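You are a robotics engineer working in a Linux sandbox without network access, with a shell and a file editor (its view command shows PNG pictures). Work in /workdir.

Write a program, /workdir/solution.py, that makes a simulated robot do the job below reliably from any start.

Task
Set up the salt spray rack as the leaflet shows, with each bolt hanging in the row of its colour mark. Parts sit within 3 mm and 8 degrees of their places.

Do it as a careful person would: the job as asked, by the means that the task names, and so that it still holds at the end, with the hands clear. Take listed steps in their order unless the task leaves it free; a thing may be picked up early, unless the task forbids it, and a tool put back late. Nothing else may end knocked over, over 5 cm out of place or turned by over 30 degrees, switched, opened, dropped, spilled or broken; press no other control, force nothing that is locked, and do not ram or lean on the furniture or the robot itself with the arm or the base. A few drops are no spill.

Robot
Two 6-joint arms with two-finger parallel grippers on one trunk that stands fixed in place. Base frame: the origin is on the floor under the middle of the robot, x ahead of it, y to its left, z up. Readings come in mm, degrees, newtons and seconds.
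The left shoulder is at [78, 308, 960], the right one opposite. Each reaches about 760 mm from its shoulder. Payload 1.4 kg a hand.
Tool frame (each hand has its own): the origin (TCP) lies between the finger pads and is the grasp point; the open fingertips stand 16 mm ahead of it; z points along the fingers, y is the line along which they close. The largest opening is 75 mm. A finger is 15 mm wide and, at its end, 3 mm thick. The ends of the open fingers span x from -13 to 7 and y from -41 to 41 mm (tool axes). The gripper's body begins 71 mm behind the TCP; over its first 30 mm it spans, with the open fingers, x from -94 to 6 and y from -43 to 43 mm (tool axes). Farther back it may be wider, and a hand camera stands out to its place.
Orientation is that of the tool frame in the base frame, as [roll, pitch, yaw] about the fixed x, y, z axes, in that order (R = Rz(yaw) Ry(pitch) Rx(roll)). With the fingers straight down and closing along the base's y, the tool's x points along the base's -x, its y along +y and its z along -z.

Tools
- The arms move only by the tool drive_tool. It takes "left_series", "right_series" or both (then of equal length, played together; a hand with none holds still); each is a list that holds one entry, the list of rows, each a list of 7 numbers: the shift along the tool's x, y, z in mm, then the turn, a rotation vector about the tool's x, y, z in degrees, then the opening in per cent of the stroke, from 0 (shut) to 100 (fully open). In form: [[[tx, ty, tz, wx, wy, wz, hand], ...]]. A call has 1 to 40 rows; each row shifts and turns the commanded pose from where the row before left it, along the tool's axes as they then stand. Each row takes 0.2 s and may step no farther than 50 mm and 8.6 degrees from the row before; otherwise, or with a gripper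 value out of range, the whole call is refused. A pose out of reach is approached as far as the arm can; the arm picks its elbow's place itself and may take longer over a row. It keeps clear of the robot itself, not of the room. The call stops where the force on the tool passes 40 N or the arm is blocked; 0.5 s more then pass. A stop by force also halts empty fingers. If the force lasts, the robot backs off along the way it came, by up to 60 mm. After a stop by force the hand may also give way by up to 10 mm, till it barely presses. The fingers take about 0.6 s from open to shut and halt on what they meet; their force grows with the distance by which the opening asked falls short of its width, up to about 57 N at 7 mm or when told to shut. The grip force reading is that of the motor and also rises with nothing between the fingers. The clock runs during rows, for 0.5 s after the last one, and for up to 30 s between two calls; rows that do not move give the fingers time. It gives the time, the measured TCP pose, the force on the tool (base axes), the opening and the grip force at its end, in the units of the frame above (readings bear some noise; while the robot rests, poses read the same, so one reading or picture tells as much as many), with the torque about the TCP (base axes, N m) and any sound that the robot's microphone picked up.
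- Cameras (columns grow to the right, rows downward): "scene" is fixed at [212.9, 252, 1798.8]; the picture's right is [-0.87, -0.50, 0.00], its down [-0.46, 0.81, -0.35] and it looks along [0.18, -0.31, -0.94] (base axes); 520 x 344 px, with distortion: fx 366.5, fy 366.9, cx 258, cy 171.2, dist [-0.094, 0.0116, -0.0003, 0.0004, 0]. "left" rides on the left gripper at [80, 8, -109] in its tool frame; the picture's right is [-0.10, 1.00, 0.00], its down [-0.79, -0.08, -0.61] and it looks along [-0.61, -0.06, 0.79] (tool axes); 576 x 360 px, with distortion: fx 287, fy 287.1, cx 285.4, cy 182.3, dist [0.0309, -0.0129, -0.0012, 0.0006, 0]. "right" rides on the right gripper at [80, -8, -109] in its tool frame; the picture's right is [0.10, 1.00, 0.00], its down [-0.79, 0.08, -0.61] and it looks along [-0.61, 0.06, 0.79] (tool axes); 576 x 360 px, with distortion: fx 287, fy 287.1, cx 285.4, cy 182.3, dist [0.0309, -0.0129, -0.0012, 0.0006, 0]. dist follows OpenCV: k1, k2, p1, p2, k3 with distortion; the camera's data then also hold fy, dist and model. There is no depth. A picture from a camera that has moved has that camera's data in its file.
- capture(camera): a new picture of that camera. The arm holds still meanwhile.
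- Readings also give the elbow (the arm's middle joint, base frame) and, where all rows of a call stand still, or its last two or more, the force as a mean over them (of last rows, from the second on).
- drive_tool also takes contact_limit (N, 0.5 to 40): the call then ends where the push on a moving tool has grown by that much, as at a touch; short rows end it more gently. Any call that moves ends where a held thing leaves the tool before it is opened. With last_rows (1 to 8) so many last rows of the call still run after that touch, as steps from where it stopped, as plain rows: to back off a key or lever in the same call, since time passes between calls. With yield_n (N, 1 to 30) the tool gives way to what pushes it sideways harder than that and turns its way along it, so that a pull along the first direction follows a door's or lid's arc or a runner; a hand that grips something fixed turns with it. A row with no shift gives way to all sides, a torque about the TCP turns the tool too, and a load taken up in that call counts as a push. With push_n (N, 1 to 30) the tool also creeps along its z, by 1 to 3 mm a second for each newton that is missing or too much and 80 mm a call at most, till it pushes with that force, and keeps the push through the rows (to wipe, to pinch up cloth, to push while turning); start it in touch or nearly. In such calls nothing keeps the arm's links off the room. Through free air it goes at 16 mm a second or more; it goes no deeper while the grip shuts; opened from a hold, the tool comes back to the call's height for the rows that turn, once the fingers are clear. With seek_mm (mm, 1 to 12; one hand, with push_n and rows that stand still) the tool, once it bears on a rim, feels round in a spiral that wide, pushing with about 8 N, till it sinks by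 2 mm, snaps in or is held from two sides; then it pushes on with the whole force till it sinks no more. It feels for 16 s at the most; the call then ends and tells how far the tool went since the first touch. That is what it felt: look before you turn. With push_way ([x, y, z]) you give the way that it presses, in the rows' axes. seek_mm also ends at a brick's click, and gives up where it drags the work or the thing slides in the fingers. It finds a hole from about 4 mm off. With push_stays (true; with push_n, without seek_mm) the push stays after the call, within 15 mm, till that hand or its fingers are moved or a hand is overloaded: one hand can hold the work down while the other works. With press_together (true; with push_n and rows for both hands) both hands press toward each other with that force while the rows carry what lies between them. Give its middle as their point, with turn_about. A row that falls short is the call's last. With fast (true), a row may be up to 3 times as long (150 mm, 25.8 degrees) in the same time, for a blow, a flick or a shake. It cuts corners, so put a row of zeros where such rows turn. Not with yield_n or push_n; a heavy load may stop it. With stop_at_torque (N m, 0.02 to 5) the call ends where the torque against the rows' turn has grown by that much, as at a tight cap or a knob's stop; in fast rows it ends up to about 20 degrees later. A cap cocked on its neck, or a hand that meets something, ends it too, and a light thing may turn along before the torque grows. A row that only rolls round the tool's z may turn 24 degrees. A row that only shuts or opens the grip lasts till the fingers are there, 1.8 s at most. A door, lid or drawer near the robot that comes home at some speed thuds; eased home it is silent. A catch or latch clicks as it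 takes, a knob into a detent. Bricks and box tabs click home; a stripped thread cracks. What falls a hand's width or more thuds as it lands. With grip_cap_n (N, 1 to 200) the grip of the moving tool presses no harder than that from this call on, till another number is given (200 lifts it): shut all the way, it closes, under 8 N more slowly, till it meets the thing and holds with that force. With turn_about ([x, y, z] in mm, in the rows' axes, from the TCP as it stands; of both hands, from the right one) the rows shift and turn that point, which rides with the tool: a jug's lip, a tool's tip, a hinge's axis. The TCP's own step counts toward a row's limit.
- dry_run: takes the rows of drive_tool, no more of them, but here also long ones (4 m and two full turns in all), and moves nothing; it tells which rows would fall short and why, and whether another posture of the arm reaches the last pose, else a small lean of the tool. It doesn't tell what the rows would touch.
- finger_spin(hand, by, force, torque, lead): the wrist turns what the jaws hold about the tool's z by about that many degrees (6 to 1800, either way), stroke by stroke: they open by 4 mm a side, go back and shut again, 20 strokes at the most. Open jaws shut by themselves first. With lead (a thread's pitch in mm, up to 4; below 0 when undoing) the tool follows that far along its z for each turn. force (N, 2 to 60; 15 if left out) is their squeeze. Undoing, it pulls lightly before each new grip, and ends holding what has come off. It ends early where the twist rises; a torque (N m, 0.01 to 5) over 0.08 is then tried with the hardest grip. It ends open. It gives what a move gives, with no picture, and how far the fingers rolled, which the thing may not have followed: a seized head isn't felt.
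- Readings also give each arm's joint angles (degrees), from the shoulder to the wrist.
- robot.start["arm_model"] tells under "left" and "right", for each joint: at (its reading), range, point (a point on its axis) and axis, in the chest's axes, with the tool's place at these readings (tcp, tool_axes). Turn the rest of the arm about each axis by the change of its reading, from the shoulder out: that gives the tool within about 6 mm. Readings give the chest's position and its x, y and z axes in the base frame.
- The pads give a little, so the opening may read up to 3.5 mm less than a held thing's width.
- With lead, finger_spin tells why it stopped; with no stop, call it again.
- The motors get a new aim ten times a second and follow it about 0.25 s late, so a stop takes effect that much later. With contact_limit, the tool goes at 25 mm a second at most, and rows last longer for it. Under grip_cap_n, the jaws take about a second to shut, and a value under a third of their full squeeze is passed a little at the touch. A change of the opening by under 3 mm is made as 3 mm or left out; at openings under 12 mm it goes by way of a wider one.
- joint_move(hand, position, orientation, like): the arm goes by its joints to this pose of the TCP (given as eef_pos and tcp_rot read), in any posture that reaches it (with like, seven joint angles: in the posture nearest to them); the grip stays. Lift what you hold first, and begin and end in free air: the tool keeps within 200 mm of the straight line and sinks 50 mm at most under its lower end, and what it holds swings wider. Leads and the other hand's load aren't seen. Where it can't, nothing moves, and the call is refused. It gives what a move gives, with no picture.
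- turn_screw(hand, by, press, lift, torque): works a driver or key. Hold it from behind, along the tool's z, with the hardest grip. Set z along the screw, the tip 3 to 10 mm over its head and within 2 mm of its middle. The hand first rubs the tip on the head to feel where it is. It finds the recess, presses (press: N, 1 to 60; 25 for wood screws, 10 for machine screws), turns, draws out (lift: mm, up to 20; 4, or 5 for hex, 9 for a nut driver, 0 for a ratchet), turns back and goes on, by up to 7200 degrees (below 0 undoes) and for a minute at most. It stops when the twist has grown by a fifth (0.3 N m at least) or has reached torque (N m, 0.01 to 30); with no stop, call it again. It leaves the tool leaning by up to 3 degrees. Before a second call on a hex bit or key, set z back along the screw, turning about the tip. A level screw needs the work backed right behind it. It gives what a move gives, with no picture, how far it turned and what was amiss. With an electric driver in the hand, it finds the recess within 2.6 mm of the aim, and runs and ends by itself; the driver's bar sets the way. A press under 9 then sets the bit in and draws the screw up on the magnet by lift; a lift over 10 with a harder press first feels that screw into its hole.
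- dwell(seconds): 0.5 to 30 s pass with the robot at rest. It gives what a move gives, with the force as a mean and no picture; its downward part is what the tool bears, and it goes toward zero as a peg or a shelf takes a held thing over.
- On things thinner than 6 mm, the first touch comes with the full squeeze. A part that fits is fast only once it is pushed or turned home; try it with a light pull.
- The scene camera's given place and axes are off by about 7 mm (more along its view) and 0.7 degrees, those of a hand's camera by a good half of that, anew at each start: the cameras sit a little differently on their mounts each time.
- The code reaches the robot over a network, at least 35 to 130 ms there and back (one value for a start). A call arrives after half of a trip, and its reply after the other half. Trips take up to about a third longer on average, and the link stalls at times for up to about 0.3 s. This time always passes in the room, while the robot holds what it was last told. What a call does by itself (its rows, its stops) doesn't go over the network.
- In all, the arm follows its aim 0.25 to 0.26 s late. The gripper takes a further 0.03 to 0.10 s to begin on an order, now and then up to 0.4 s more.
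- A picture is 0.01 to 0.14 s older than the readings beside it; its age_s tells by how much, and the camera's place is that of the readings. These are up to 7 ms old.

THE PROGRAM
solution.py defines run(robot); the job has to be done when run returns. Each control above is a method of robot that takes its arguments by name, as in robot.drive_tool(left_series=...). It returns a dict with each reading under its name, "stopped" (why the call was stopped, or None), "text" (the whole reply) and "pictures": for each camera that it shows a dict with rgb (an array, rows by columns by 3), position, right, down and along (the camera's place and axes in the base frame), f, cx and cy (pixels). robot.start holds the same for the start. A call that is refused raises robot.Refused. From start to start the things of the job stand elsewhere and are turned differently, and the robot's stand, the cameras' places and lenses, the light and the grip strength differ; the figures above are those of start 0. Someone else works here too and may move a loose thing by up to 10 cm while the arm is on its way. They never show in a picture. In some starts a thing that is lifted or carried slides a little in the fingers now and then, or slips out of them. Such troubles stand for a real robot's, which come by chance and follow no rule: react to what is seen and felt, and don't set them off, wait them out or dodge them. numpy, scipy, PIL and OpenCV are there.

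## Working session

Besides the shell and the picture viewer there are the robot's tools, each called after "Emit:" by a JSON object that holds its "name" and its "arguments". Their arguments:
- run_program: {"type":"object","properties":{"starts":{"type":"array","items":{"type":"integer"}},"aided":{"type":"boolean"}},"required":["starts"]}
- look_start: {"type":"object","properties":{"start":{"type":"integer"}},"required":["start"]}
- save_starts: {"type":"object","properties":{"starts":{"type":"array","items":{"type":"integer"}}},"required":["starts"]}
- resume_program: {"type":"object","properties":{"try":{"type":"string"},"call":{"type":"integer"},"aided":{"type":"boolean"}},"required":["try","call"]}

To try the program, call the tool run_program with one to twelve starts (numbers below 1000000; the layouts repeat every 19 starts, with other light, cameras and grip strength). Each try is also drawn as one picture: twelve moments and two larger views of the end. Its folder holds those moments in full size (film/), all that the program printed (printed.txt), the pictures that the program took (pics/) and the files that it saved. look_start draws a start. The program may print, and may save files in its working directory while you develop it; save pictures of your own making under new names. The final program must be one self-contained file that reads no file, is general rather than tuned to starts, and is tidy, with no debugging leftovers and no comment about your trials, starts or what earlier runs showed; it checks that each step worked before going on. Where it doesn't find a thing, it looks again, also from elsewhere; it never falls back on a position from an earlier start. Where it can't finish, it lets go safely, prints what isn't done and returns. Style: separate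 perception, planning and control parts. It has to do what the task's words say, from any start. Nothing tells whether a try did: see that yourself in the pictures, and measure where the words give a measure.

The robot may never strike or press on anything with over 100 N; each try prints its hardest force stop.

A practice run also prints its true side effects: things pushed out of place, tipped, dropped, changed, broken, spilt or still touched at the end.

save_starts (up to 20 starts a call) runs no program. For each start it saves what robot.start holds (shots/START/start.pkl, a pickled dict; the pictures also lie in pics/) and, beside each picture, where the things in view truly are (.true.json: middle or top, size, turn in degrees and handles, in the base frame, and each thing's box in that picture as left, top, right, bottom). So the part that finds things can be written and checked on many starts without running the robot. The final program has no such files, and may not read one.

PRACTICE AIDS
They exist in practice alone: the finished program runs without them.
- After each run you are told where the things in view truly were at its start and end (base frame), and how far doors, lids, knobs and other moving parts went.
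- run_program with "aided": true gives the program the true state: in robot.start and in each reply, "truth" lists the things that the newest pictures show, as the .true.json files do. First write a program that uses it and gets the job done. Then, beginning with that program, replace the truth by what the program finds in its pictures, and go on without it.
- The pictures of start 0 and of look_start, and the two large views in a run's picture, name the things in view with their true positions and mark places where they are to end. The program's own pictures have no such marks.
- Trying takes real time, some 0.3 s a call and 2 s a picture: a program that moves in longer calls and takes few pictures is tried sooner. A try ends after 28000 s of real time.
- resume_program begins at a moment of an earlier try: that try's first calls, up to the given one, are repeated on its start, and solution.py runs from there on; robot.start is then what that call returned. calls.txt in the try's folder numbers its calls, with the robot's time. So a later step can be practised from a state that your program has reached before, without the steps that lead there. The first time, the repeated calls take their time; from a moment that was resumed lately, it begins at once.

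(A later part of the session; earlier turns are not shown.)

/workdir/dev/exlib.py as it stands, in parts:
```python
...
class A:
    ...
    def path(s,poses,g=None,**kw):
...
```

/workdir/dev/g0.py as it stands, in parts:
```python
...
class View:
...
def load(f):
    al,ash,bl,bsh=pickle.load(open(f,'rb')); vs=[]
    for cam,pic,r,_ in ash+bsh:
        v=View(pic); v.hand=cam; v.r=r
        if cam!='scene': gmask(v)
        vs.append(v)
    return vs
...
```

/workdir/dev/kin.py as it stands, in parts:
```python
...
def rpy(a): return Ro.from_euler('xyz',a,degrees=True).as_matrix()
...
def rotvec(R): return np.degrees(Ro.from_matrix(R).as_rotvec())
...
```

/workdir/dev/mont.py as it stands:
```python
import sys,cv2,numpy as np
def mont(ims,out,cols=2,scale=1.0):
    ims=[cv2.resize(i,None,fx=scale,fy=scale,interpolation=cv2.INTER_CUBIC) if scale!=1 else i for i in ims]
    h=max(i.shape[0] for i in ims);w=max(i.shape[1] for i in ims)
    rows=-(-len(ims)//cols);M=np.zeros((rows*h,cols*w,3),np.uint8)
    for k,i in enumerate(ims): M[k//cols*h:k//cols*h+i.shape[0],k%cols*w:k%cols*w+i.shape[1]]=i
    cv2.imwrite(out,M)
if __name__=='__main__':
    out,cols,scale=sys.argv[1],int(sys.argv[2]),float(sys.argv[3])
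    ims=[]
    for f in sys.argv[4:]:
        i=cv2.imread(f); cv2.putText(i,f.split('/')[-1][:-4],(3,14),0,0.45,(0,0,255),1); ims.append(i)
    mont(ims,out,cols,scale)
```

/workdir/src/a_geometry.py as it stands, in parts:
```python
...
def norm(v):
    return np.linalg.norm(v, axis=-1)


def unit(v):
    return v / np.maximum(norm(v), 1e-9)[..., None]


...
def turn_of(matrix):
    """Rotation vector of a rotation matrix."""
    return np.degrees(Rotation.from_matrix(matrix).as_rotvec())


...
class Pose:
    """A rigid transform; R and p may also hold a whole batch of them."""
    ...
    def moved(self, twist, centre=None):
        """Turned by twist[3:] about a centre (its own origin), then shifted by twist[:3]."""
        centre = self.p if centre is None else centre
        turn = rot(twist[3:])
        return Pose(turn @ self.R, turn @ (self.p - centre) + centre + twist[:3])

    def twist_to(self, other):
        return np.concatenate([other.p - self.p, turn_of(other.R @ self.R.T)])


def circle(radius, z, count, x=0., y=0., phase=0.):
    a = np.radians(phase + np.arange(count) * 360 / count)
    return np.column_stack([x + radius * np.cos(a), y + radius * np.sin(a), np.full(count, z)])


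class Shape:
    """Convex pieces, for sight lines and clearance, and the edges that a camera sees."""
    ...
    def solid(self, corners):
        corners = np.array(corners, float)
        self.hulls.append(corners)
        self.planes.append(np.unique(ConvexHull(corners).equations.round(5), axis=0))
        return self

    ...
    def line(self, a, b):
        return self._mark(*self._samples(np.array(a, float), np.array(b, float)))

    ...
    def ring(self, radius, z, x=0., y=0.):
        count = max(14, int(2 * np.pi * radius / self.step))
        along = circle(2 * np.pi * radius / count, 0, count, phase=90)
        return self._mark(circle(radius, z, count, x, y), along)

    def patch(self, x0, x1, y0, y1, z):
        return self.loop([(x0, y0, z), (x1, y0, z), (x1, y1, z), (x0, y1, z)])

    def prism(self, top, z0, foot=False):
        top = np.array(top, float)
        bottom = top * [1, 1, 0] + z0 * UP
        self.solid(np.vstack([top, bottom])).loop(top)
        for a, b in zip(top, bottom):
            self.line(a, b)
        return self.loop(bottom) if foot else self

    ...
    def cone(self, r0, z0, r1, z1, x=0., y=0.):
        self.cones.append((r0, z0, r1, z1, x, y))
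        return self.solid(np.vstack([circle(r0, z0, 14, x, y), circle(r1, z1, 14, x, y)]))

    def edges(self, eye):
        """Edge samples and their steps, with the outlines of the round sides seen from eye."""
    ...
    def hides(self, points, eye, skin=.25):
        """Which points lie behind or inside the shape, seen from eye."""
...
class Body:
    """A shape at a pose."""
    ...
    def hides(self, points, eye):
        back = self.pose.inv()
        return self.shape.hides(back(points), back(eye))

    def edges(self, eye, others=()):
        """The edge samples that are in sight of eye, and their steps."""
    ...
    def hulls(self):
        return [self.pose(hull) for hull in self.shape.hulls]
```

View /workdir/v/a.png

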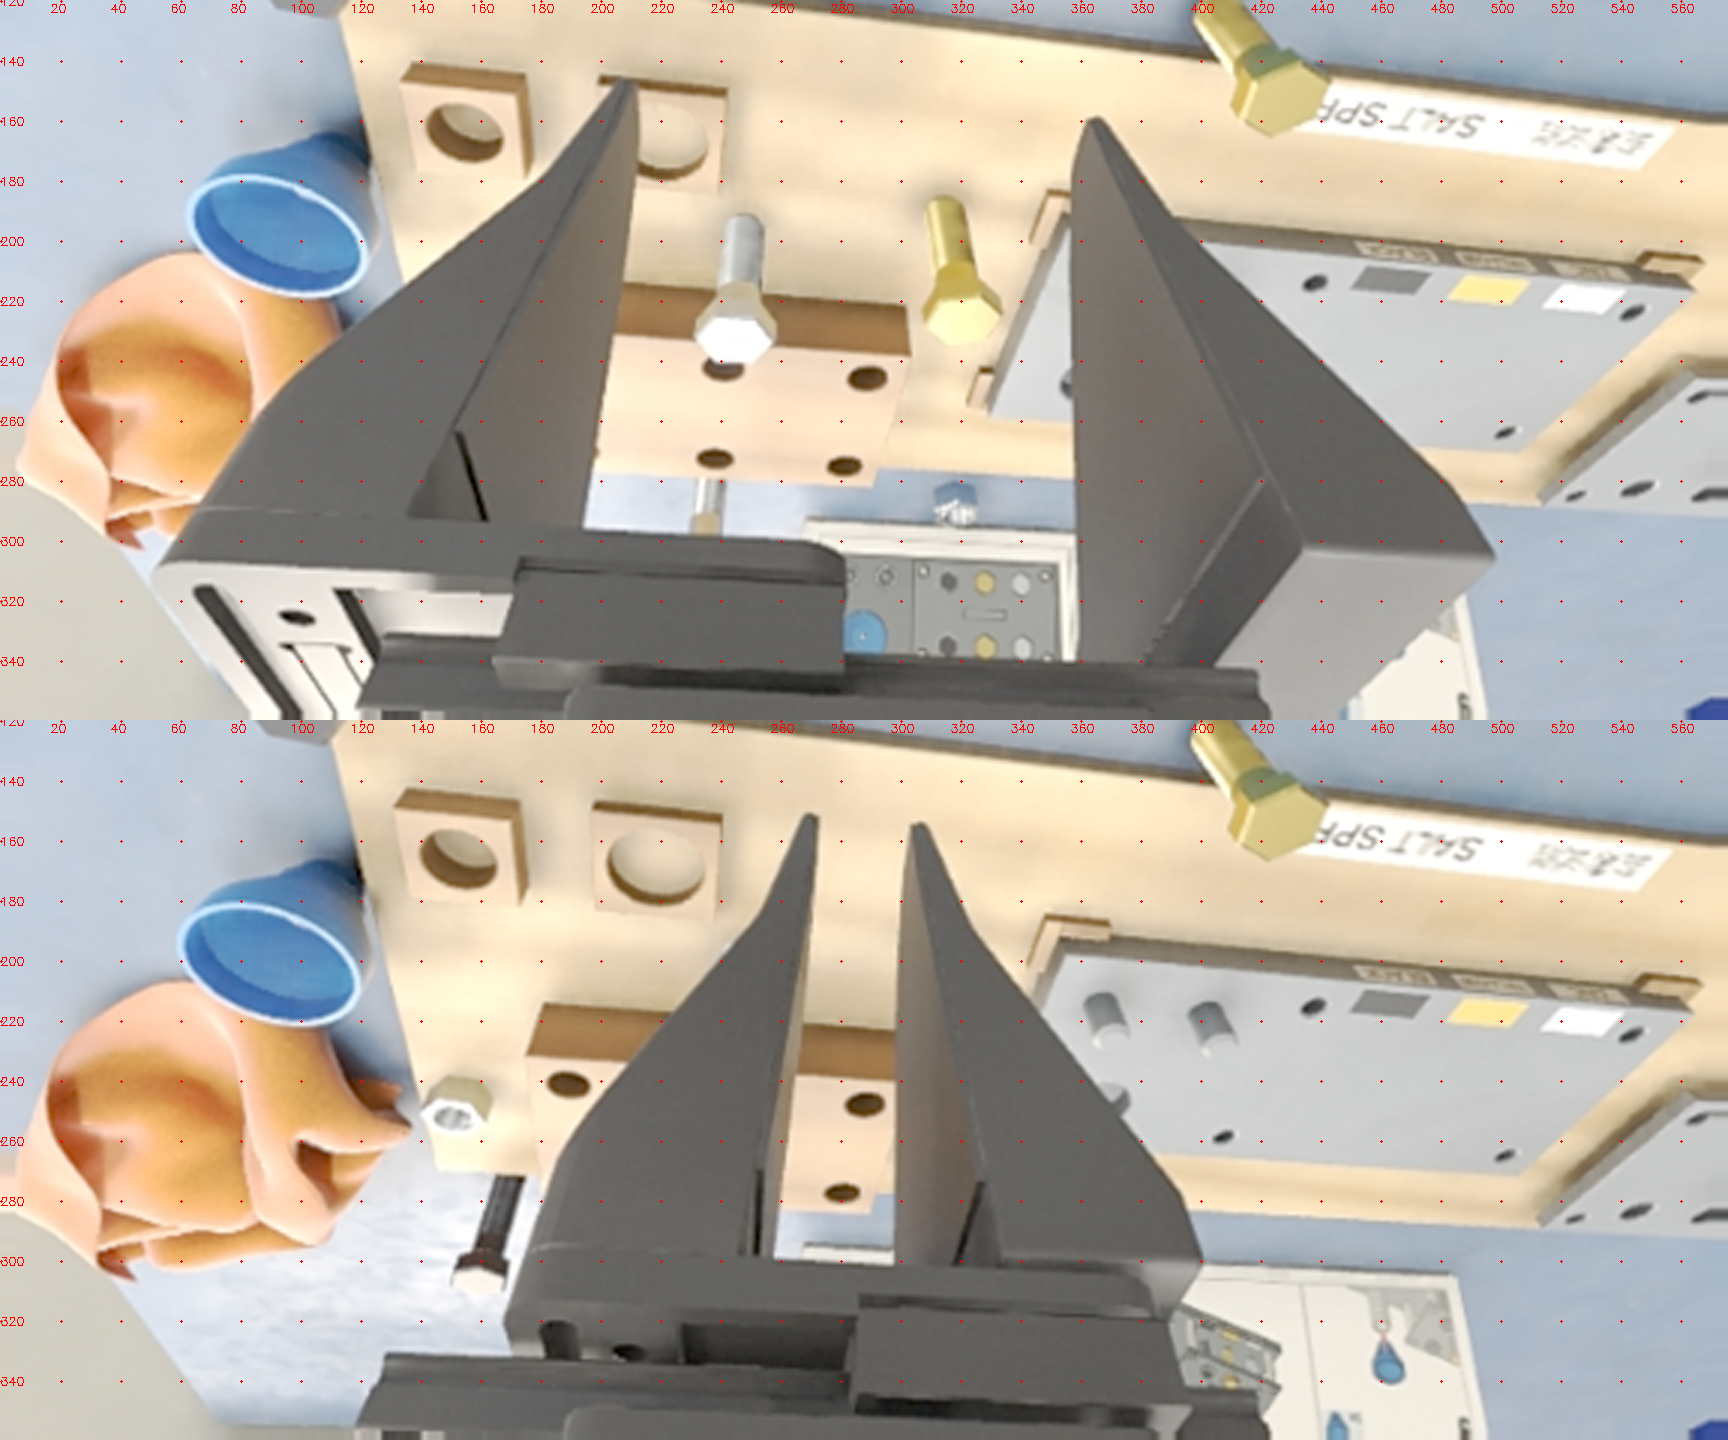

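```bash
cd /workdir/dev; python3 - <<'E'
from g0 import *
for s in range(0,19,3):
    d=pickle.load(open(f'../shots/{s}/start.pkl','rb')); o=[]
    for h in ('left','right'):
        v=View(d['pictures'][h]); tp,tR=np.array(d[h+'_eef_pos']),rpy(d[h+'_tcp_rot']); o+=[tR.T@(v.p-tp),rotvec(tR.T@v.R),np.round(v.K[[0,0,1],[0,2,2]],1)]
    print(s,*o)
al,ash,bl,bsh=pickle.load(open('../runs/005_start0/ex.pkl','rb'))
v=View(ash[0][1]); r=ash[0][2]; tp,tR=np.array(r['right_eef_pos']),rpy(r['right_tcp_rot']); mp,mR=tR.T@(v.p-tp),tR.T@v.R
def ray(u): return mR@np.linalg.inv(v.K)@np.r_[u,1]
for n,sg,a,b in [('tip',1,(364,159),(306,154)),('k1',1,(389,196),(325,190)),('k2',1,(484,283),(393,278)),('cor',1,(498,305),(400,301)),('in',1,(420,279),(326,274)),('inb',1,(434,302),(334,298)),
 ('tip',-1,(208,146),(270,151)),('k1',-1,(180,179),(254,184)),('k2',-1,(92,250),(190,259)),('cor',-1,(51,309),(168,320)),('in',-1,(152,263),(252,269)),('rack',-1,(281,304),(378,312))]:
    ra,rb=ray(a),ray(b); t=np.linalg.lstsq(np.column_stack([ra,-rb]),np.array([0,sg*29.9,0]),rcond=None)[0]
    P=mp+ra*t[0]; print(n,sg,P,P[1]*sg-37.45)
for sg,u in [(1,(357,180)),(1,(358,260)),(1,(359,338)),(1,(382,338)),(-1,(212,165)),(-1,(205,220)),(-1,(194,295))]:
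    ra=ray(u); print(sg,u,mp+ra*(sg*38-mp[1])/ra[1])
# platform corners from two scene cameras
def tri(obs):
    A=np.zeros((3,3));b=np.zeros(3)
    for s,u in obs:
        p=pickle.load(open(f'../shots/{s}/start.pkl','rb'))['pictures']['scene']
        import kin; d=kin.ray(p,np.array(u)/1.5)[0]; d/=np.linalg.norm(d); M=np.eye(3)-np.outer(d,d); A+=M;b+=M@p['position']
    return np.linalg.solve(A,b)
print(tri([(0,(582,156)),(11,(952-780,957-516)),(2,(286,992-516)),(4,(553,216))]),tri([(0,(694,209)),(11,(1081-780,897-516)),(4,(646,266))]))
print(tri([(0,(582,156)),(11,(1081-780,897-516)),(4,(553,216))]),tri([(0,(694,209)),(11,(952-780,957-516)),(2,(286,992-516)),(4,(646,266))]))
ims=[]
for s in range(0,19):
    d=pickle.load(open(f'../shots/{s}/start.pkl','rb'))
    for h in ('left','right'):
        im=d['pictures'][h]['rgb'][125:205,175:400,::-1].copy(); im[30,:]=(0,0,255); im[:,[35,188]]=(0,0,255); ims.append(im)
from mont import mont
mont(ims[:24],'../v/a.png',6,1.2)
E
```

```text
0 [  80.52    9.85 -111.07] [-28.45 -31.26  91.77] [287.  285.4 182.3] [  79.95   -7.79 -108.48] [-30.57 -27.55  81.16] [287.  285.4 182.3]
3 [  81.73    7.69 -110.85] [-28.49 -31.37  91.83] [287.  285.4 182.3] [  78.76   -7.42 -107.26] [-30.67 -27.73  81.16] [287.  285.4 182.3]
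6 [  80.91    9.34 -110.85] [-28.41 -31.37  91.84] [287.  285.4 182.3] [  79.64   -8.03 -108.84] [-30.51 -27.75  81.08] [287.  285.4 182.3]
9 [  81.22    7.94 -110.56] [-28.41 -31.4   91.85] [287.  285.4 182.3] [  81.     -7.93 -107.93] [-30.55 -27.75  81.15] [287.  285.4 182.3]
12 [  79.56    6.2  -110.74] [-28.37 -31.26  91.67] [287.  285.4 182.3] [  80.15   -7.97 -108.56] [-30.51 -27.58  80.95] [287.  285.4 182.3]
15 [  79.93    6.   -111.4 ] [-28.38 -31.31  91.72] [287.  285.4 182.3] [  80.28   -7.68 -108.61] [-30.49 -27.64  81.01] [287.  285.4 182.3]
18 [  80.51    5.98 -111.24] [-28.41 -31.48  91.77] [287.  285.4 182.3] [  79.92   -7.4  -108.43] [-30.48 -27.77  81.15] [287.  285.4 182.3]
tip 1 [ 4.17 40.2  14.81] 2.751941780527673
k1 1 [-0.65 48.24 -7.76] 10.790599805634812
k2 1 [  5.09  63.49 -55.56] 26.041410909358007
cor 1 [  5.9   62.86 -63.44] 25.411801931720916
in 1 [  5.46  42.14 -55.71] 4.687700230539342
inb 1 [  5.15  43.68 -63.12] 6.226041592298692
tip -1 [  6.12 -37.78  11.68] 0.3284650090106851
k1 -1 [  6.25 -43.25 -15.58] 5.801423149480819
k2 -1 [  4.08 -60.03 -51.16] 22.575544762222208
cor -1 [  3.5  -60.82 -69.8 ] 23.36720243110777
in -1 [  4.83 -40.41 -55.12] 2.960716186046845
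rack -1 [ -1.54  -0.97 -62.4 ] -36.482701965154256
1 (357, 180) [-5.64 38.    9.65]
1 (358, 260) [-29.34  38.   -22.52]
1 (359, 338) [-49.25  38.   -49.61]
1 (382, 338) [-24.8   38.   -60.36]
-1 (212, 165) [ -9.24 -38.    17.89]
-1 (205, 220) [-27.41 -38.    -4.97]
-1 (194, 295) [-46.83 -38.   -34.62]
[  44.13 -440.63  853.48] [   8.69 -430.37  912.93]
[ 154.03 -439.    857.85] [ -68.91 -439.86  860.52]
```

View /workdir/v/a.png

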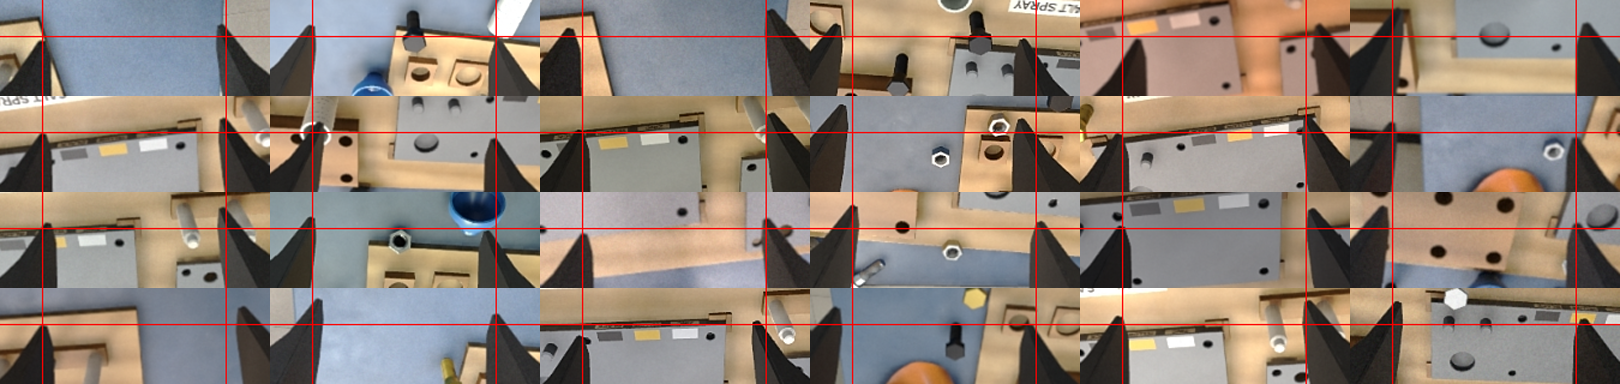

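```bash
cd /workdir
cat > src/b_models.py <<'E'


# ======================================================================================
# What the things of the job look like (board frame: origin under the board's middle)
# ======================================================================================

TABLE_Z, BOARD_Z, BASE_Z, BLOCK_Z, DECK_Z = 740., 752., 768., 782., 824.
TABLE = (-234., 466., -600., 600.)
BLOCK = (4.5, 100.5, -341., -189.)
BLOCK_HOLES = [(x, y) for x in (20., 85.) for y in (-205., -265., -325.)]
TUBE_SEAT, FUNNEL_SEAT = (-75., -295.), (-75., -360.)
POST_SEATS = [(-80., 194. + 52 * i) for i in range(4)]
DECK_SEAT = (50., 275., 760.)
LEAFLET_X = 198.
PINS = [(-35., -74.), (-35., -119.)]
POST_HOLES = [(44., -28.), (44., 122.), (-44., -28.), (-44., 122.)]
SOCKET = (28., -98.)
DECK_Y = 47.
ROWS = (45., 0., -45.)
MARK_X = -50.
HEX_RADIUS = 13.86


def board_shape():
    shape = Shape(10).box(-130, 130, -400, 400, TABLE_Z, BOARD_Z)
    shape.step = 5
    shape.box(*BLOCK, BOARD_Z, BLOCK_Z).box(-92, -68, 181, 363, BOARD_Z, 764)
    for x, y in BLOCK_HOLES:
        shape.ring(8.7, BLOCK_Z, x, y)
    for (x, y), half, radius, top in ((TUBE_SEAT, 22, 17.1, 760), (FUNNEL_SEAT, 18.5, 12.7, 766)):
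        shape.box(x - half, x + half, y - half, y + half, BOARD_Z, top).ring(radius, top, x, y)
    return shape.patch(-127, -105, -85, 85, BOARD_Z)


def table_shape():
    shape = Shape(16).box(*TABLE, TABLE_Z - 30, TABLE_Z)
    return shape.solid([(x, y, z) for y in (-211, 205) for x, z in (
        (LEAFLET_X - 3, TABLE_Z), (LEAFLET_X - 3, 747), (327, 1016), (332, 1016), (380, TABLE_Z))])


def base_shape():
    shape = Shape(4).box(-60, 60, -140, 140, BOARD_Z, BASE_Z).ring(16.7, BASE_Z, *SOCKET)
    for x, y in POST_HOLES:
        shape.ring(5.1, BASE_Z, x, y)
    for x, y in PINS:
        shape.cone(6.1, BASE_Z, 6.1, 788, x, y).ring(6.1, 788, x, y)
    for row in ROWS:
        shape.patch(MARK_X - 7, MARK_X + 7, DECK_Y + row - 15, DECK_Y + row + 15, BASE_Z)
    return shape


def deck_shape():
    shape = Shape(4).box(-56, 56, -87, 87, 0, 8).box(-4.8, 4.8, -24.7, 24.7, 8, 30)
    for side in (-1, 1):
        for y in (-75, 75):
            shape.ring(5.4, 8, 44 * side, y)
        for y in ROWS:
            shape.ring(8.4, 8, 34 * side, y)
    return shape


def nut_shape():
    return Shape(3).prism(circle(HEX_RADIUS, 14, 6), 0, foot=True).ring(7.2, 14).ring(7.2, 0)


def bolt_shape():
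    return Shape(3).prism(circle(HEX_RADIUS, 60, 6), 50, foot=True).cone(8, 0, 8, 50).ring(7.8, .5)


def post_shape():
    shape = Shape(3).cone(5, 0, 5, 10).cone(8, 10, 8, 66).cone(5, 66, 5, 76)
    return shape.ring(4.9, 0).ring(8, 10).ring(8, 66).ring(4.9, 76)


def tube_shape():
    return Shape(4).cone(15.5, 0, 15.5, 85).ring(15.5, 0).ring(15.5, 85).ring(13, 85)


def funnel_shape():
    shape = Shape(4).cone(11, 0, 12, 14).cone(12, 14, 28, 38).cone(28, 38, 28, 48)
    return shape.ring(11, 0).ring(28, 48).ring(26, 48)


# ======================================================================================
# The robot's build
# ======================================================================================

FINGER = dict(front=5.5, tip=15.5, tip_back=-7.5, slope=.73, root=-63., lean=.055,
              thick0=2.7, z1=-13., thick1=6.5, z2=-53., thick2=24.)


def hand_shape(opening, f=FINGER):
    """The fingers and the body of a gripper, in its tool frame."""
    shape = Shape(2.5)
    levels = [(f['tip'], f['thick0']), (f['z1'], f['thick1']), (f['z2'], f['thick2']), (-72, f['thick2'])]
    for side in (-1, 1):
        sections = []
        for z, thick in levels:
            inner = opening / 2 + f['lean'] * (f['tip'] - z)
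            back = f['tip_back'] - f['slope'] * (f['tip'] - z)
            sections.append([(x, side * y, z) for x, y in (
                (f['front'], opening / 2 + thick), (f['front'], inner), (back, inner), (back, opening / 2 + thick))])
        for lower, upper in zip(sections, sections[1:]):
            shape.solid(lower + upper)
        shape.line(sections[0][0], sections[1][0]).line(sections[1][0], sections[2][0])
        shape.line(sections[0][2], sections[2][2]).line(sections[0][0], sections[0][1])
    reach = opening / 2 + f['thick2']
    shape.solid([(x, y, z) for x in (-94, 6) for y in (-reach, 38 - opening / 2) for z in (f['root'], -75)])
    return shape.solid([(x, y, z) for x in (-94, -4) for y in (-43, 43) for z in (-72, -100)])


PLATFORM = Shape().box(-70, 155, -441, 441, 815, 860)
JOINT_LOW = vec(-148, -88, 2, -88, 2, -118)
JOINT_HIGH = vec(173, 118, 175, 88, 178, 118)
UPPER_ARM, FOREARM, FOREARM_DROP, WRIST, HAND, HAND_ASIDE = 264., 245., 60., 74., 166.3, 44.
FINGERS_DOWN = np.diag([-1., 1., -1.])


def tool_turn(heading, tilt=0., bank=0.):
    """Tool orientation: fingers down, banked sideways, tilted ahead, turned to a heading."""
    angles = np.stack(np.broadcast_arrays(bank, -np.asarray(tilt), heading), -1)
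    turns = Rotation.from_euler('xyz', angles.reshape(-1, 3), degrees=True).as_matrix()
    return turns.reshape(angles.shape + (3,)) @ FINGERS_DOWN


class Kinematics:
    """Closed-form kinematics of one arm; side is 1 for the left and -1 for the right."""

    def __init__(self, side):
        self.side = side
        self.foot = vec(60, 300 * side, 960)

    def links(self, joints):
        """The tool's pose, and the places of the elbow and the wrist."""
        q = np.radians(np.moveaxis(np.asarray(joints, float), -1, 0))[..., None]
        out = np.cos(q[0]) * vec(1, 0, 0) - self.side * np.sin(q[0]) * vec(0, 1, 0)
        rise = np.pi / 2 - q[1] - q[2]
        elbow = self.foot + out * (20 + UPPER_ARM * np.sin(q[1])) + UP * UPPER_ARM * np.cos(q[1])
        wrist = (elbow + out * (FOREARM * np.cos(rise) - FOREARM_DROP * np.sin(rise))
                 + UP * (FOREARM * np.sin(rise) + FOREARM_DROP * np.cos(rise)))
        pitch, swing = np.pi / 2 - q[3] + rise, self.side * (q[4] - np.pi / 2)
        down = np.sin(pitch) * out - np.cos(pitch) * UP
        z = np.cos(swing) * down + np.sin(swing) * np.cross(UP, out)
        back = -np.cos(pitch) * out - np.sin(pitch) * UP
        x = np.cos(q[5]) * back - self.side * np.sin(q[5]) * np.cross(z, back)
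        tool = Pose(np.stack([x, np.cross(z, x), z], -1), wrist + WRIST * down + HAND * z + HAND_ASIDE * x)
        return tool, elbow, wrist

    def forward(self, joints):
        return self.links(joints)[0]

    def inverse(self, tool):
        """Joint angles for a pose (or a batch); NaN where it is out of reach."""
        x, z = tool.R[..., 0], tool.R[..., 2]
        centre = tool.p - HAND_ASIDE * x - HAND * z - self.foot
        out = unit(centre * [1, 1, 0])
        swing = np.arcsin(np.clip((z * np.cross(UP, out)).sum(-1), -1, 1))
        pitch = np.arctan2((z * out).sum(-1), -z[..., 2])
        u = norm(centre[..., :2]) - WRIST * np.sin(pitch) - 20
        v = centre[..., 2] + WRIST * np.cos(pitch)
        span = np.hypot(u, v)
        with np.errstate(invalid='ignore'):
            lift = np.arctan2(v, u) + np.arccos(
                (span ** 2 + UPPER_ARM ** 2 - FOREARM ** 2 - FOREARM_DROP ** 2) / (2 * span * UPPER_ARM))
        rise = (np.arctan2(v - UPPER_ARM * np.sin(lift), u - UPPER_ARM * np.cos(lift))
                - np.arctan2(FOREARM_DROP, FOREARM))
        back = -np.cos(pitch)[..., None] * out - np.sin(pitch)[..., None] * UP
        roll = np.arctan2((x * np.cross(z, back)).sum(-1), (x * back).sum(-1))
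        return np.degrees(np.stack([
            -self.side * np.arctan2(out[..., 1], out[..., 0]), np.pi / 2 - lift, lift - rise,
            np.pi / 2 - pitch + rise, np.pi / 2 + self.side * swing, -self.side * roll], -1))

    def jacobian(self, joints):
        """Twist of the tool for a degree of each joint."""
        here, there = self.forward(joints), self.forward(joints + .01 * np.eye(6))
        return np.hstack([there.p - here.p, turn_of(there.R @ here.R.T)]).T / .01

    @staticmethod
    def slack(joints):
        """Degrees to the nearest joint limit or to a stretched elbow; negative beyond."""
        low = np.maximum(JOINT_LOW, [-100, -40, 22, -88, 25, -118])
        high = np.minimum(JOINT_HIGH, [100, 118, 160, 88, 155, 118])
        return np.nan_to_num(np.minimum(joints - low, high - joints).min(-1), nan=-99)
E
cat > src/c_vision.py <<'E'


# ======================================================================================
# Perception: fitting known shapes to the edges in pictures
# ======================================================================================

class View:
    """A picture without distortion, its edge field and the pose of its camera."""

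    def __init__(self, picture):
        height, width = picture['rgb'].shape[:2]
        self.focal = vec(picture['f'], picture.get('fy', picture['f']))
        self.centre = vec(picture['cx'], picture['cy'])
        lens = np.array([[self.focal[0], 0, self.centre[0]], [0, self.focal[1], self.centre[1]], [0, 0, 1]])
        us, vs = cv2.initUndistortRectifyMap(lens, np.array(picture.get('dist', np.zeros(5)), float),
                                             None, lens, (width, height), cv2.CV_32FC1)
        self.rgb = cv2.remap(np.ascontiguousarray(picture['rgb']), us, vs, cv2.INTER_CUBIC,
                             borderMode=cv2.BORDER_REPLICATE)
        self.free = (us > 1) & (vs > 1) & (us < width - 2) & (vs < height - 2)
        self.free[[0, -1]] = self.free[:, [0, -1]] = False
        left, _, right = np.linalg.svd(np.column_stack([picture[k] for k in ('right', 'down', 'along')]))
        self.pose = Pose(left @ right, picture['position'])
        smooth = cv2.GaussianBlur(self.rgb.astype(np.float32), (0, 0), .7)
        smooth *= 170 / max(np.percentile(smooth.mean(2), 80), 60)
        du, dv = cv2.Scharr(smooth, -1, 1, 0) / 32, cv2.Scharr(smooth, -1, 0, 1) / 32
        self.tensor = np.dstack([(du * du).mean(2), (du * dv).mean(2), (dv * dv).mean(2)])
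        self.grain = max(1., float(np.sqrt(np.percentile(self.tensor[..., 0] + self.tensor[..., 2], 40))))

    def project(self, points):
        local = (points - self.pose.p) @ self.pose.R
        pixels = local[..., :2] / np.maximum(local[..., 2:], 1) * self.focal + self.centre
        return np.where(local[..., 2:] > 15, pixels, -1e4)

    def lookup(self, image, pixels):
        index = (pixels + .5).astype(np.int32)
        return image[np.clip(index[..., 1], 0, image.shape[0] - 1), np.clip(index[..., 0], 0, image.shape[1] - 1)]

    def sees(self, points):
        return self.lookup(self.free, self.project(points))

    def cover(self, bodies, grow=0):
        """The pixels that the bodies cover."""
        mask = np.zeros(self.free.shape, np.uint8)
        for body in bodies:
            for hull in body.hulls():
                local = (hull - self.pose.p) @ self.pose.R
                ahead, behind = local[local[:, 2] > 20], local[local[:, 2] <= 20]
                if len(ahead):
                    share = (ahead[:, None, 2:] - 20) / (ahead[:, None, 2:] - behind[None, :, 2:])
                    local = np.vstack([ahead, (ahead[:, None] + share * (behind - ahead[:, None])).reshape(-1, 3)])
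                    pixels = (local[:, :2] / local[:, 2:] * self.focal + self.centre).round().astype(np.int32)
                    cv2.fillConvexPoly(mask, cv2.convexHull(pixels), 1)
        kernel = cv2.getStructuringElement(cv2.MORPH_ELLIPSE, (2 * abs(grow) + 1,) * 2)
        return (cv2.dilate if grow >= 0 else cv2.erode)(mask, kernel) > 0

    def contrast(self, tensor, normals):
        """How clearly (0 to 1) the edge field shows an edge across the normals, and its strength."""
        a, b = normals[..., 0], normals[..., 1]
        across = tensor[..., 0] * a * a + 2 * tensor[..., 1] * a * b + tensor[..., 2] * b * b
        strength = np.sqrt(np.maximum(4 * across - 3 * (tensor[..., 0] + tensor[..., 2]), 0))
        above = np.maximum(strength - 1.2 * self.grain, 0)
        return above / (above + 4), strength

    def normals(self, points, steps):
        """Pixels of edge samples, the edge's normals there, and how much each sample counts."""
        pixels = self.project(points)
        along = (self.project(points + .1 * steps) - pixels) * 10
        return pixels, unit(along)[..., ::-1] * [-1, 1], np.minimum(norm(along) / 3, 1)

    def match(self, points, steps, reach):
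        """For each edge sample: the offset to the nearest clear edge (px), its gradient by the
        sample's place (px/mm), its weight, and the weight that a perfect match would have."""
        pixels, normals, full = self.normals(points, steps)
        full = full * self.lookup(self.free, pixels)
        offsets = np.arange(-reach - .5, reach + .6, .5)
        probes = (pixels[:, None] + offsets[:, None] * normals[:, None]).astype(np.float32)
        clear, strength = self.contrast(cv2.remap(self.tensor, probes, None, cv2.INTER_LINEAR), normals[:, None])
        peak = (strength[:, 1:-1] > strength[:, :-2]) & (strength[:, 1:-1] >= strength[:, 2:])
        clear = peak * (clear * self.lookup(self.free, probes))[:, 1:-1]
        best, row = (clear * np.exp(-(offsets[1:-1] / reach) ** 2)).argmax(1), np.arange(len(points))
        before, at, after = (strength[row, best + k] for k in range(3))
        offset = offsets[best + 1] + np.clip(.25 * (before - after) / np.minimum(before - 2 * at + after, -1e-6), -.5, .5)
        local = (points - self.pose.p) @ self.pose.R
        depth, scaled = np.maximum(local[:, 2:], 15), normals * self.focal
        gradient = np.hstack([scaled, -(scaled * local[:, :2]).sum(1, keepdims=True) / depth]) / depth
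        return offset, gradient @ self.pose.R.T, clear[row, best] * full, full


class Fit:
    """Outcome of an edge fit: pose, information matrix, matched and visible amount of edge."""

    def __init__(self, pose, information, matched, visible):
        self.pose, self.information, self.matched, self.visible = pose, information, matched, visible

    @property
    def share(self):
        return self.matched / (self.visible + 3)


def information(shift, turn, frame=np.eye(3)):
    """Information matrix of a twist with these standard deviations along a frame's axes."""
    matrix = np.zeros((6, 6))
    matrix[:3, :3] = frame @ np.diag(np.ones(3) / np.square(shift)) @ frame.T
    matrix[3:, 3:] = frame @ np.diag(np.ones(3) / np.square(turn)) @ frame.T
    return matrix


def fit_edges(observe, pose, prior, belief, reaches):
    """Moves a pose till its edges lie on those in the pictures, held by a belief about a prior pose.

    observe(pose, reach) gives the matches: offsets, their Jacobian by a twist, weights, full weights."""
    gained, matched, visible = np.zeros((6, 6)), 0., 0.
    for reach in reaches:
        offset, jacobian, weight, full = observe(pose, reach)
        twist, scale = np.zeros(6), max(reach / 3, .6)
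        for _ in range(3):
            robust = weight / (1 + ((offset - jacobian @ twist) / scale) ** 2) / (1.5 * scale) ** 2
            gained = jacobian.T @ (jacobian * robust[:, None])
            twist = np.linalg.solve(gained + belief, jacobian.T @ (robust * offset) + belief @ pose.twist_to(prior))
        pose = pose.moved(twist)
        matched, visible = (weight * np.exp(-(offset - jacobian @ twist) ** 2 / 1.5)).sum(), full.sum()
    return Fit(pose, gained, matched, visible)


def matches(view, points, steps, reach, centre):
    """Edge matches with their Jacobian by a twist of the samples about a centre."""
    if not len(points):
        return np.zeros(0), np.zeros((0, 6)), np.zeros(0), np.zeros(0)
    offset, gradient, weight, full = view.match(points, steps, reach)
    return offset, np.hstack([gradient, np.radians(np.cross(points - centre, gradient))]), weight, full


def joined(parts):
    return [np.concatenate(column) for column in zip(*parts)]


def fit_body(shape, pose, views, belief, others=(), reaches=(5, 4, 3, 2, 2), prior=None):
    """The pose of a shape that fits the views best."""
    sights = {}

    def observe(at, reach):
        if reach not in sights:
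            back = at.inv()
            sights[reach] = [(back(points), steps @ at.R) for points, steps in (
                Body(shape, at).edges(view.pose.p, others) for view in views)]
        return joined([matches(view, at(points), steps @ at.R.T, reach, at.p)
                       for view, (points, steps) in zip(views, sights[reach])])

    return fit_edges(observe, pose, prior or pose, belief, reaches)


def visible_edges(view, bodies, screens=()):
    """Edge samples of all bodies that lie in front of the camera and are not hidden."""
    points, steps = joined([body.edges(view.pose.p) for body in bodies])
    pixels = view.project(points)
    keep = (np.abs(pixels - view.centre) < view.centre + 60).all(1)
    for body in (*bodies, *screens):
        keep[keep] = ~body.hides(points[keep], view.pose.p)
    return points[keep], steps[keep]


def fit_carrier(sights, mount, prior, belief, starts, reaches):
    """The pose of a frame that carries a camera, from (view, points, steps) seen by that camera."""
    def observe(at, reach, thin=1):
        found = []
        for view, points, steps in sights:
            view.pose = at @ mount
            offset, jacobian, weight, full = matches(view, points[::thin], steps[::thin], reach, at.p)
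            found.append((offset, -jacobian, weight, full))
        return joined(found)

    if len(starts) > 1:
        thin = 1 + sum(len(sight[1]) for sight in sights) // 400
        rough = [fit_edges(lambda at, reach: observe(at, reach, thin), start, prior, belief, (10, 7, 4, 2))
                 for start in starts]
        starts = [max(rough, key=lambda fit: fit.matched).pose]
    fit = fit_edges(observe, starts[0], prior, belief, reaches)
    for view, _, _ in sights:
        view.pose = fit.pose @ mount
    return fit


def scatter(pose, covariance, count):
    """The pose and others drawn about it."""
    twists = np.random.default_rng(0).multivariate_normal(np.zeros(6), covariance, count - 1)
    return [pose] + [pose.moved(twist) for twist in twists]
E
cd dev; cat > lib.py <<'E'
import glob,pickle,sys,os
SRC=''.join(open(f).read() for f in sorted(glob.glob('/workdir/src/*.py')))
open('/tmp/solmod.py','w').write(SRC); sys.path.insert(0,'/tmp')
from solmod import *
from mont import mont
np.set_printoptions(precision=2,suppress=True,linewidth=170)
def rpy(a): return Rotation.from_euler('xyz',a,degrees=True).as_matrix()
def overlay(v,P,sc=1,col=(0,0,255),im=None):
    if im is None: im=cv2.resize(v.rgb[...,::-1],None,fx=sc,fy=sc,interpolation=cv2.INTER_CUBIC)
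    uv=v.project(P)
    for u in uv[v.lookup(v.free,uv)]: cv2.circle(im,tuple(np.round((u+.5)*sc-.5).astype(int)),0 if sc<2 else 1,col,-1)
    return im
def flip(im): return np.ascontiguousarray(im[::-1,::-1])
E
cat > g3.py <<'E'
from lib import *
groups=[]
for s in range(19):
    d=pickle.load(open(f'../shots/{s}/start.pkl','rb'))
    for h in ('left','right'): groups.append((h,[(View(d['pictures'][h]),d[h+'_opening'])],Pose(rpy(d[h+'_tcp_rot']),d[h+'_eef_pos'])))
al,ash,bl,bsh=pickle.load(open('../runs/005_start0/ex.pkl','rb'))
groups[1][1].extend([(View(s[1]),s[2]['right_opening']) for s in ash[:4]])
nom={h:Pose((groups[i][2].inv()@groups[i][1][0][0].pose).R,(80,8 if i==0 else -8,-109)) for i,h in enumerate(('left','right'))}
print([n.R.T.round(3) for n in nom.values()])
f=dict(FINGER); keys=[k for k in f if k not in('root','tip')]; bel=information(4,.4); M=[nom[g[0]] for g in groups]
for it in range(7):
    H=np.eye(len(keys))*.01;b=np.zeros(len(keys)); sh=[]
    for gi,(h,vs,_) in enumerate(groups):
        S=[(v,hand_shape(o,f).points,hand_shape(o,f).tangents) for v,o in vs]
        fit=fit_carrier(S,Pose(),nom[h],bel,scatter(nom[h],np.linalg.inv(bel),12) if it<2 else [M[gi]],(4,3,2,2)); M[gi]=fit.pose; sh.append(fit.share)
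        AA=[];BB=[];WW=[];OO=[]
        for (v,P,T),(_,o) in zip(S,vs):
            off,J,w,full=matches(v,P,T,3,fit.pose.p); cols=[]
            for k in keys:
                for e in (1e-4,-1e-4):
                    g=dict(f); g[k]+=e; Q=hand_shape(o,g).points
                    if len(Q)==len(P): break
                cols.append(((Q-P)/e*J[:,:3]).sum(1))
            AA.append(-J);BB.append(np.column_stack(cols));WW.append(w/(1+off**2));OO.append(off)
        A,B,w,off=map(np.concatenate,(AA,BB,WW,OO))
        Ai=np.linalg.inv(A.T@(A*w[:,None])+bel); C=A.T@(B*w[:,None])
        H+=B.T@(B*w[:,None])-C.T@Ai@C; b+=B.T@(w*off)-C.T@Ai@(A.T@(w*off)+bel@fit.pose.twist_to(nom[h]))
    for k,d in zip(keys,np.linalg.solve(H,b)): f[k]+=d
    E=np.array([nom[g[0]].twist_to(m) for g,m in zip(groups,M)])
    print(np.mean(sh).round(2),np.min(sh).round(2),{k:round(float(v),3) for k,v in f.items()},E.mean(0),E.std(0))
ims=[]
for gi,k in ((1,0),(1,4),(0,0),(4,0),(5,0),(12,0)):
    v,o=groups[gi][1][k]; s=hand_shape(o,f); im=v.rgb[...,::-1].copy(); m=v.cover([Body(s,Pose())],2); im[m]=im[m]//2+np.uint8([0,70,0]); ims.append(overlay(v,s.points,1,im=im)[110:])
mont(ims,'../v/a.png',2,1.4)
E
time python3 g3.py
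```

```text
[array([[-0.1 ,  0.99, -0.  ],
       [-0.79, -0.08, -0.61],
       [-0.61, -0.06,  0.79]]), array([[ 0.1 ,  0.99, -0.  ],
       [-0.79,  0.08, -0.61],
       [-0.61,  0.06,  0.79]])]
0.5 0.45 {'front': 6.099, 'tip': 15.5, 'tip_back': -6.327, 'slope': 0.785, 'root': -63.0, 'lean': 0.033, 'thick0': 1.675, 'z1': -13.783, 'thick1': 6.624, 'z2': -53.412, 'thick2': 23.058} [ 2.14 -0.31 -6.45  0.01 -0.71  0.  ] [3.61 2.2  3.83 0.18 0.2  0.11]
0.67 0.63 {'front': 6.047, 'tip': 15.5, 'tip_back': -5.814, 'slope': 0.815, 'root': -63.0, 'lean': 0.032, 'thick0': 1.857, 'z1': -14.012, 'thick1': 6.959, 'z2': -53.328, 'thick2': 23.26} [ 0.29 -0.35 -3.84  0.01 -0.25 -0.01] [3.67 2.21 4.17 0.23 0.24 0.14]
0.68 0.63 {'front': 5.943, 'tip': 15.5, 'tip_back': -6.12, 'slope': 0.827, 'root': -63.0, 'lean': 0.033, 'thick0': 2.08, 'z1': -13.21, 'thick1': 7.144, 'z2': -53.144, 'thick2': 23.705} [-0.02 -0.36 -3.43  0.01 -0.05 -0.02] [3.68 2.24 4.18 0.23 0.25 0.13]
0.68 0.62 {'front': 5.854, 'tip': 15.5, 'tip_back': -6.941, 'slope': 0.838, 'root': -63.0, 'lean': 0.035, 'thick0': 2.45, 'z1': -11.718, 'thick1': 7.226, 'z2': -52.904, 'thick2': 24.284} [-0.03 -0.34 -2.59  0.01 -0.02 -0.01] [3.68 2.25 4.19 0.23 0.25 0.12]
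0.7 0.65 {'front': 5.807, 'tip': 15.5, 'tip_back': -7.356, 'slope': 0.841, 'root': -63.0, 'lean': 0.036, 'thick0': 2.57, 'z1': -11.151, 'thick1': 7.287, 'z2': -52.811, 'thick2': 24.508} [-0.07 -0.33 -1.35  0.02  0.03 -0.01] [3.68 2.25 4.22 0.23 0.25 0.13]
0.7 0.65 {'front': 5.795, 'tip': 15.5, 'tip_back': -7.452, 'slope': 0.841, 'root': -63.0, 'lean': 0.037, 'thick0': 2.577, 'z1': -11.128, 'thick1': 7.302, 'z2': -52.803, 'thick2': 24.527} [-0.02 -0.33 -0.87  0.01  0.02 -0.01] [3.68 2.24 4.21 0.22 0.25 0.14]
0.7 0.65 {'front': 5.79, 'tip': 15.5, 'tip_back': -7.467, 'slope': 0.842, 'root': -63.0, 'lean': 0.037, 'thick0': 2.58, 'z1': -11.124, 'thick1': 7.302, 'z2': -52.804, 'thick2': 24.526} [-0.02 -0.33 -0.84  0.01  0.01 -0.01] [3.68 2.24 4.2  0.22 0.25 0.14]
real	0m9.387s
user	0m9.186s
sys	0m0.344s
```

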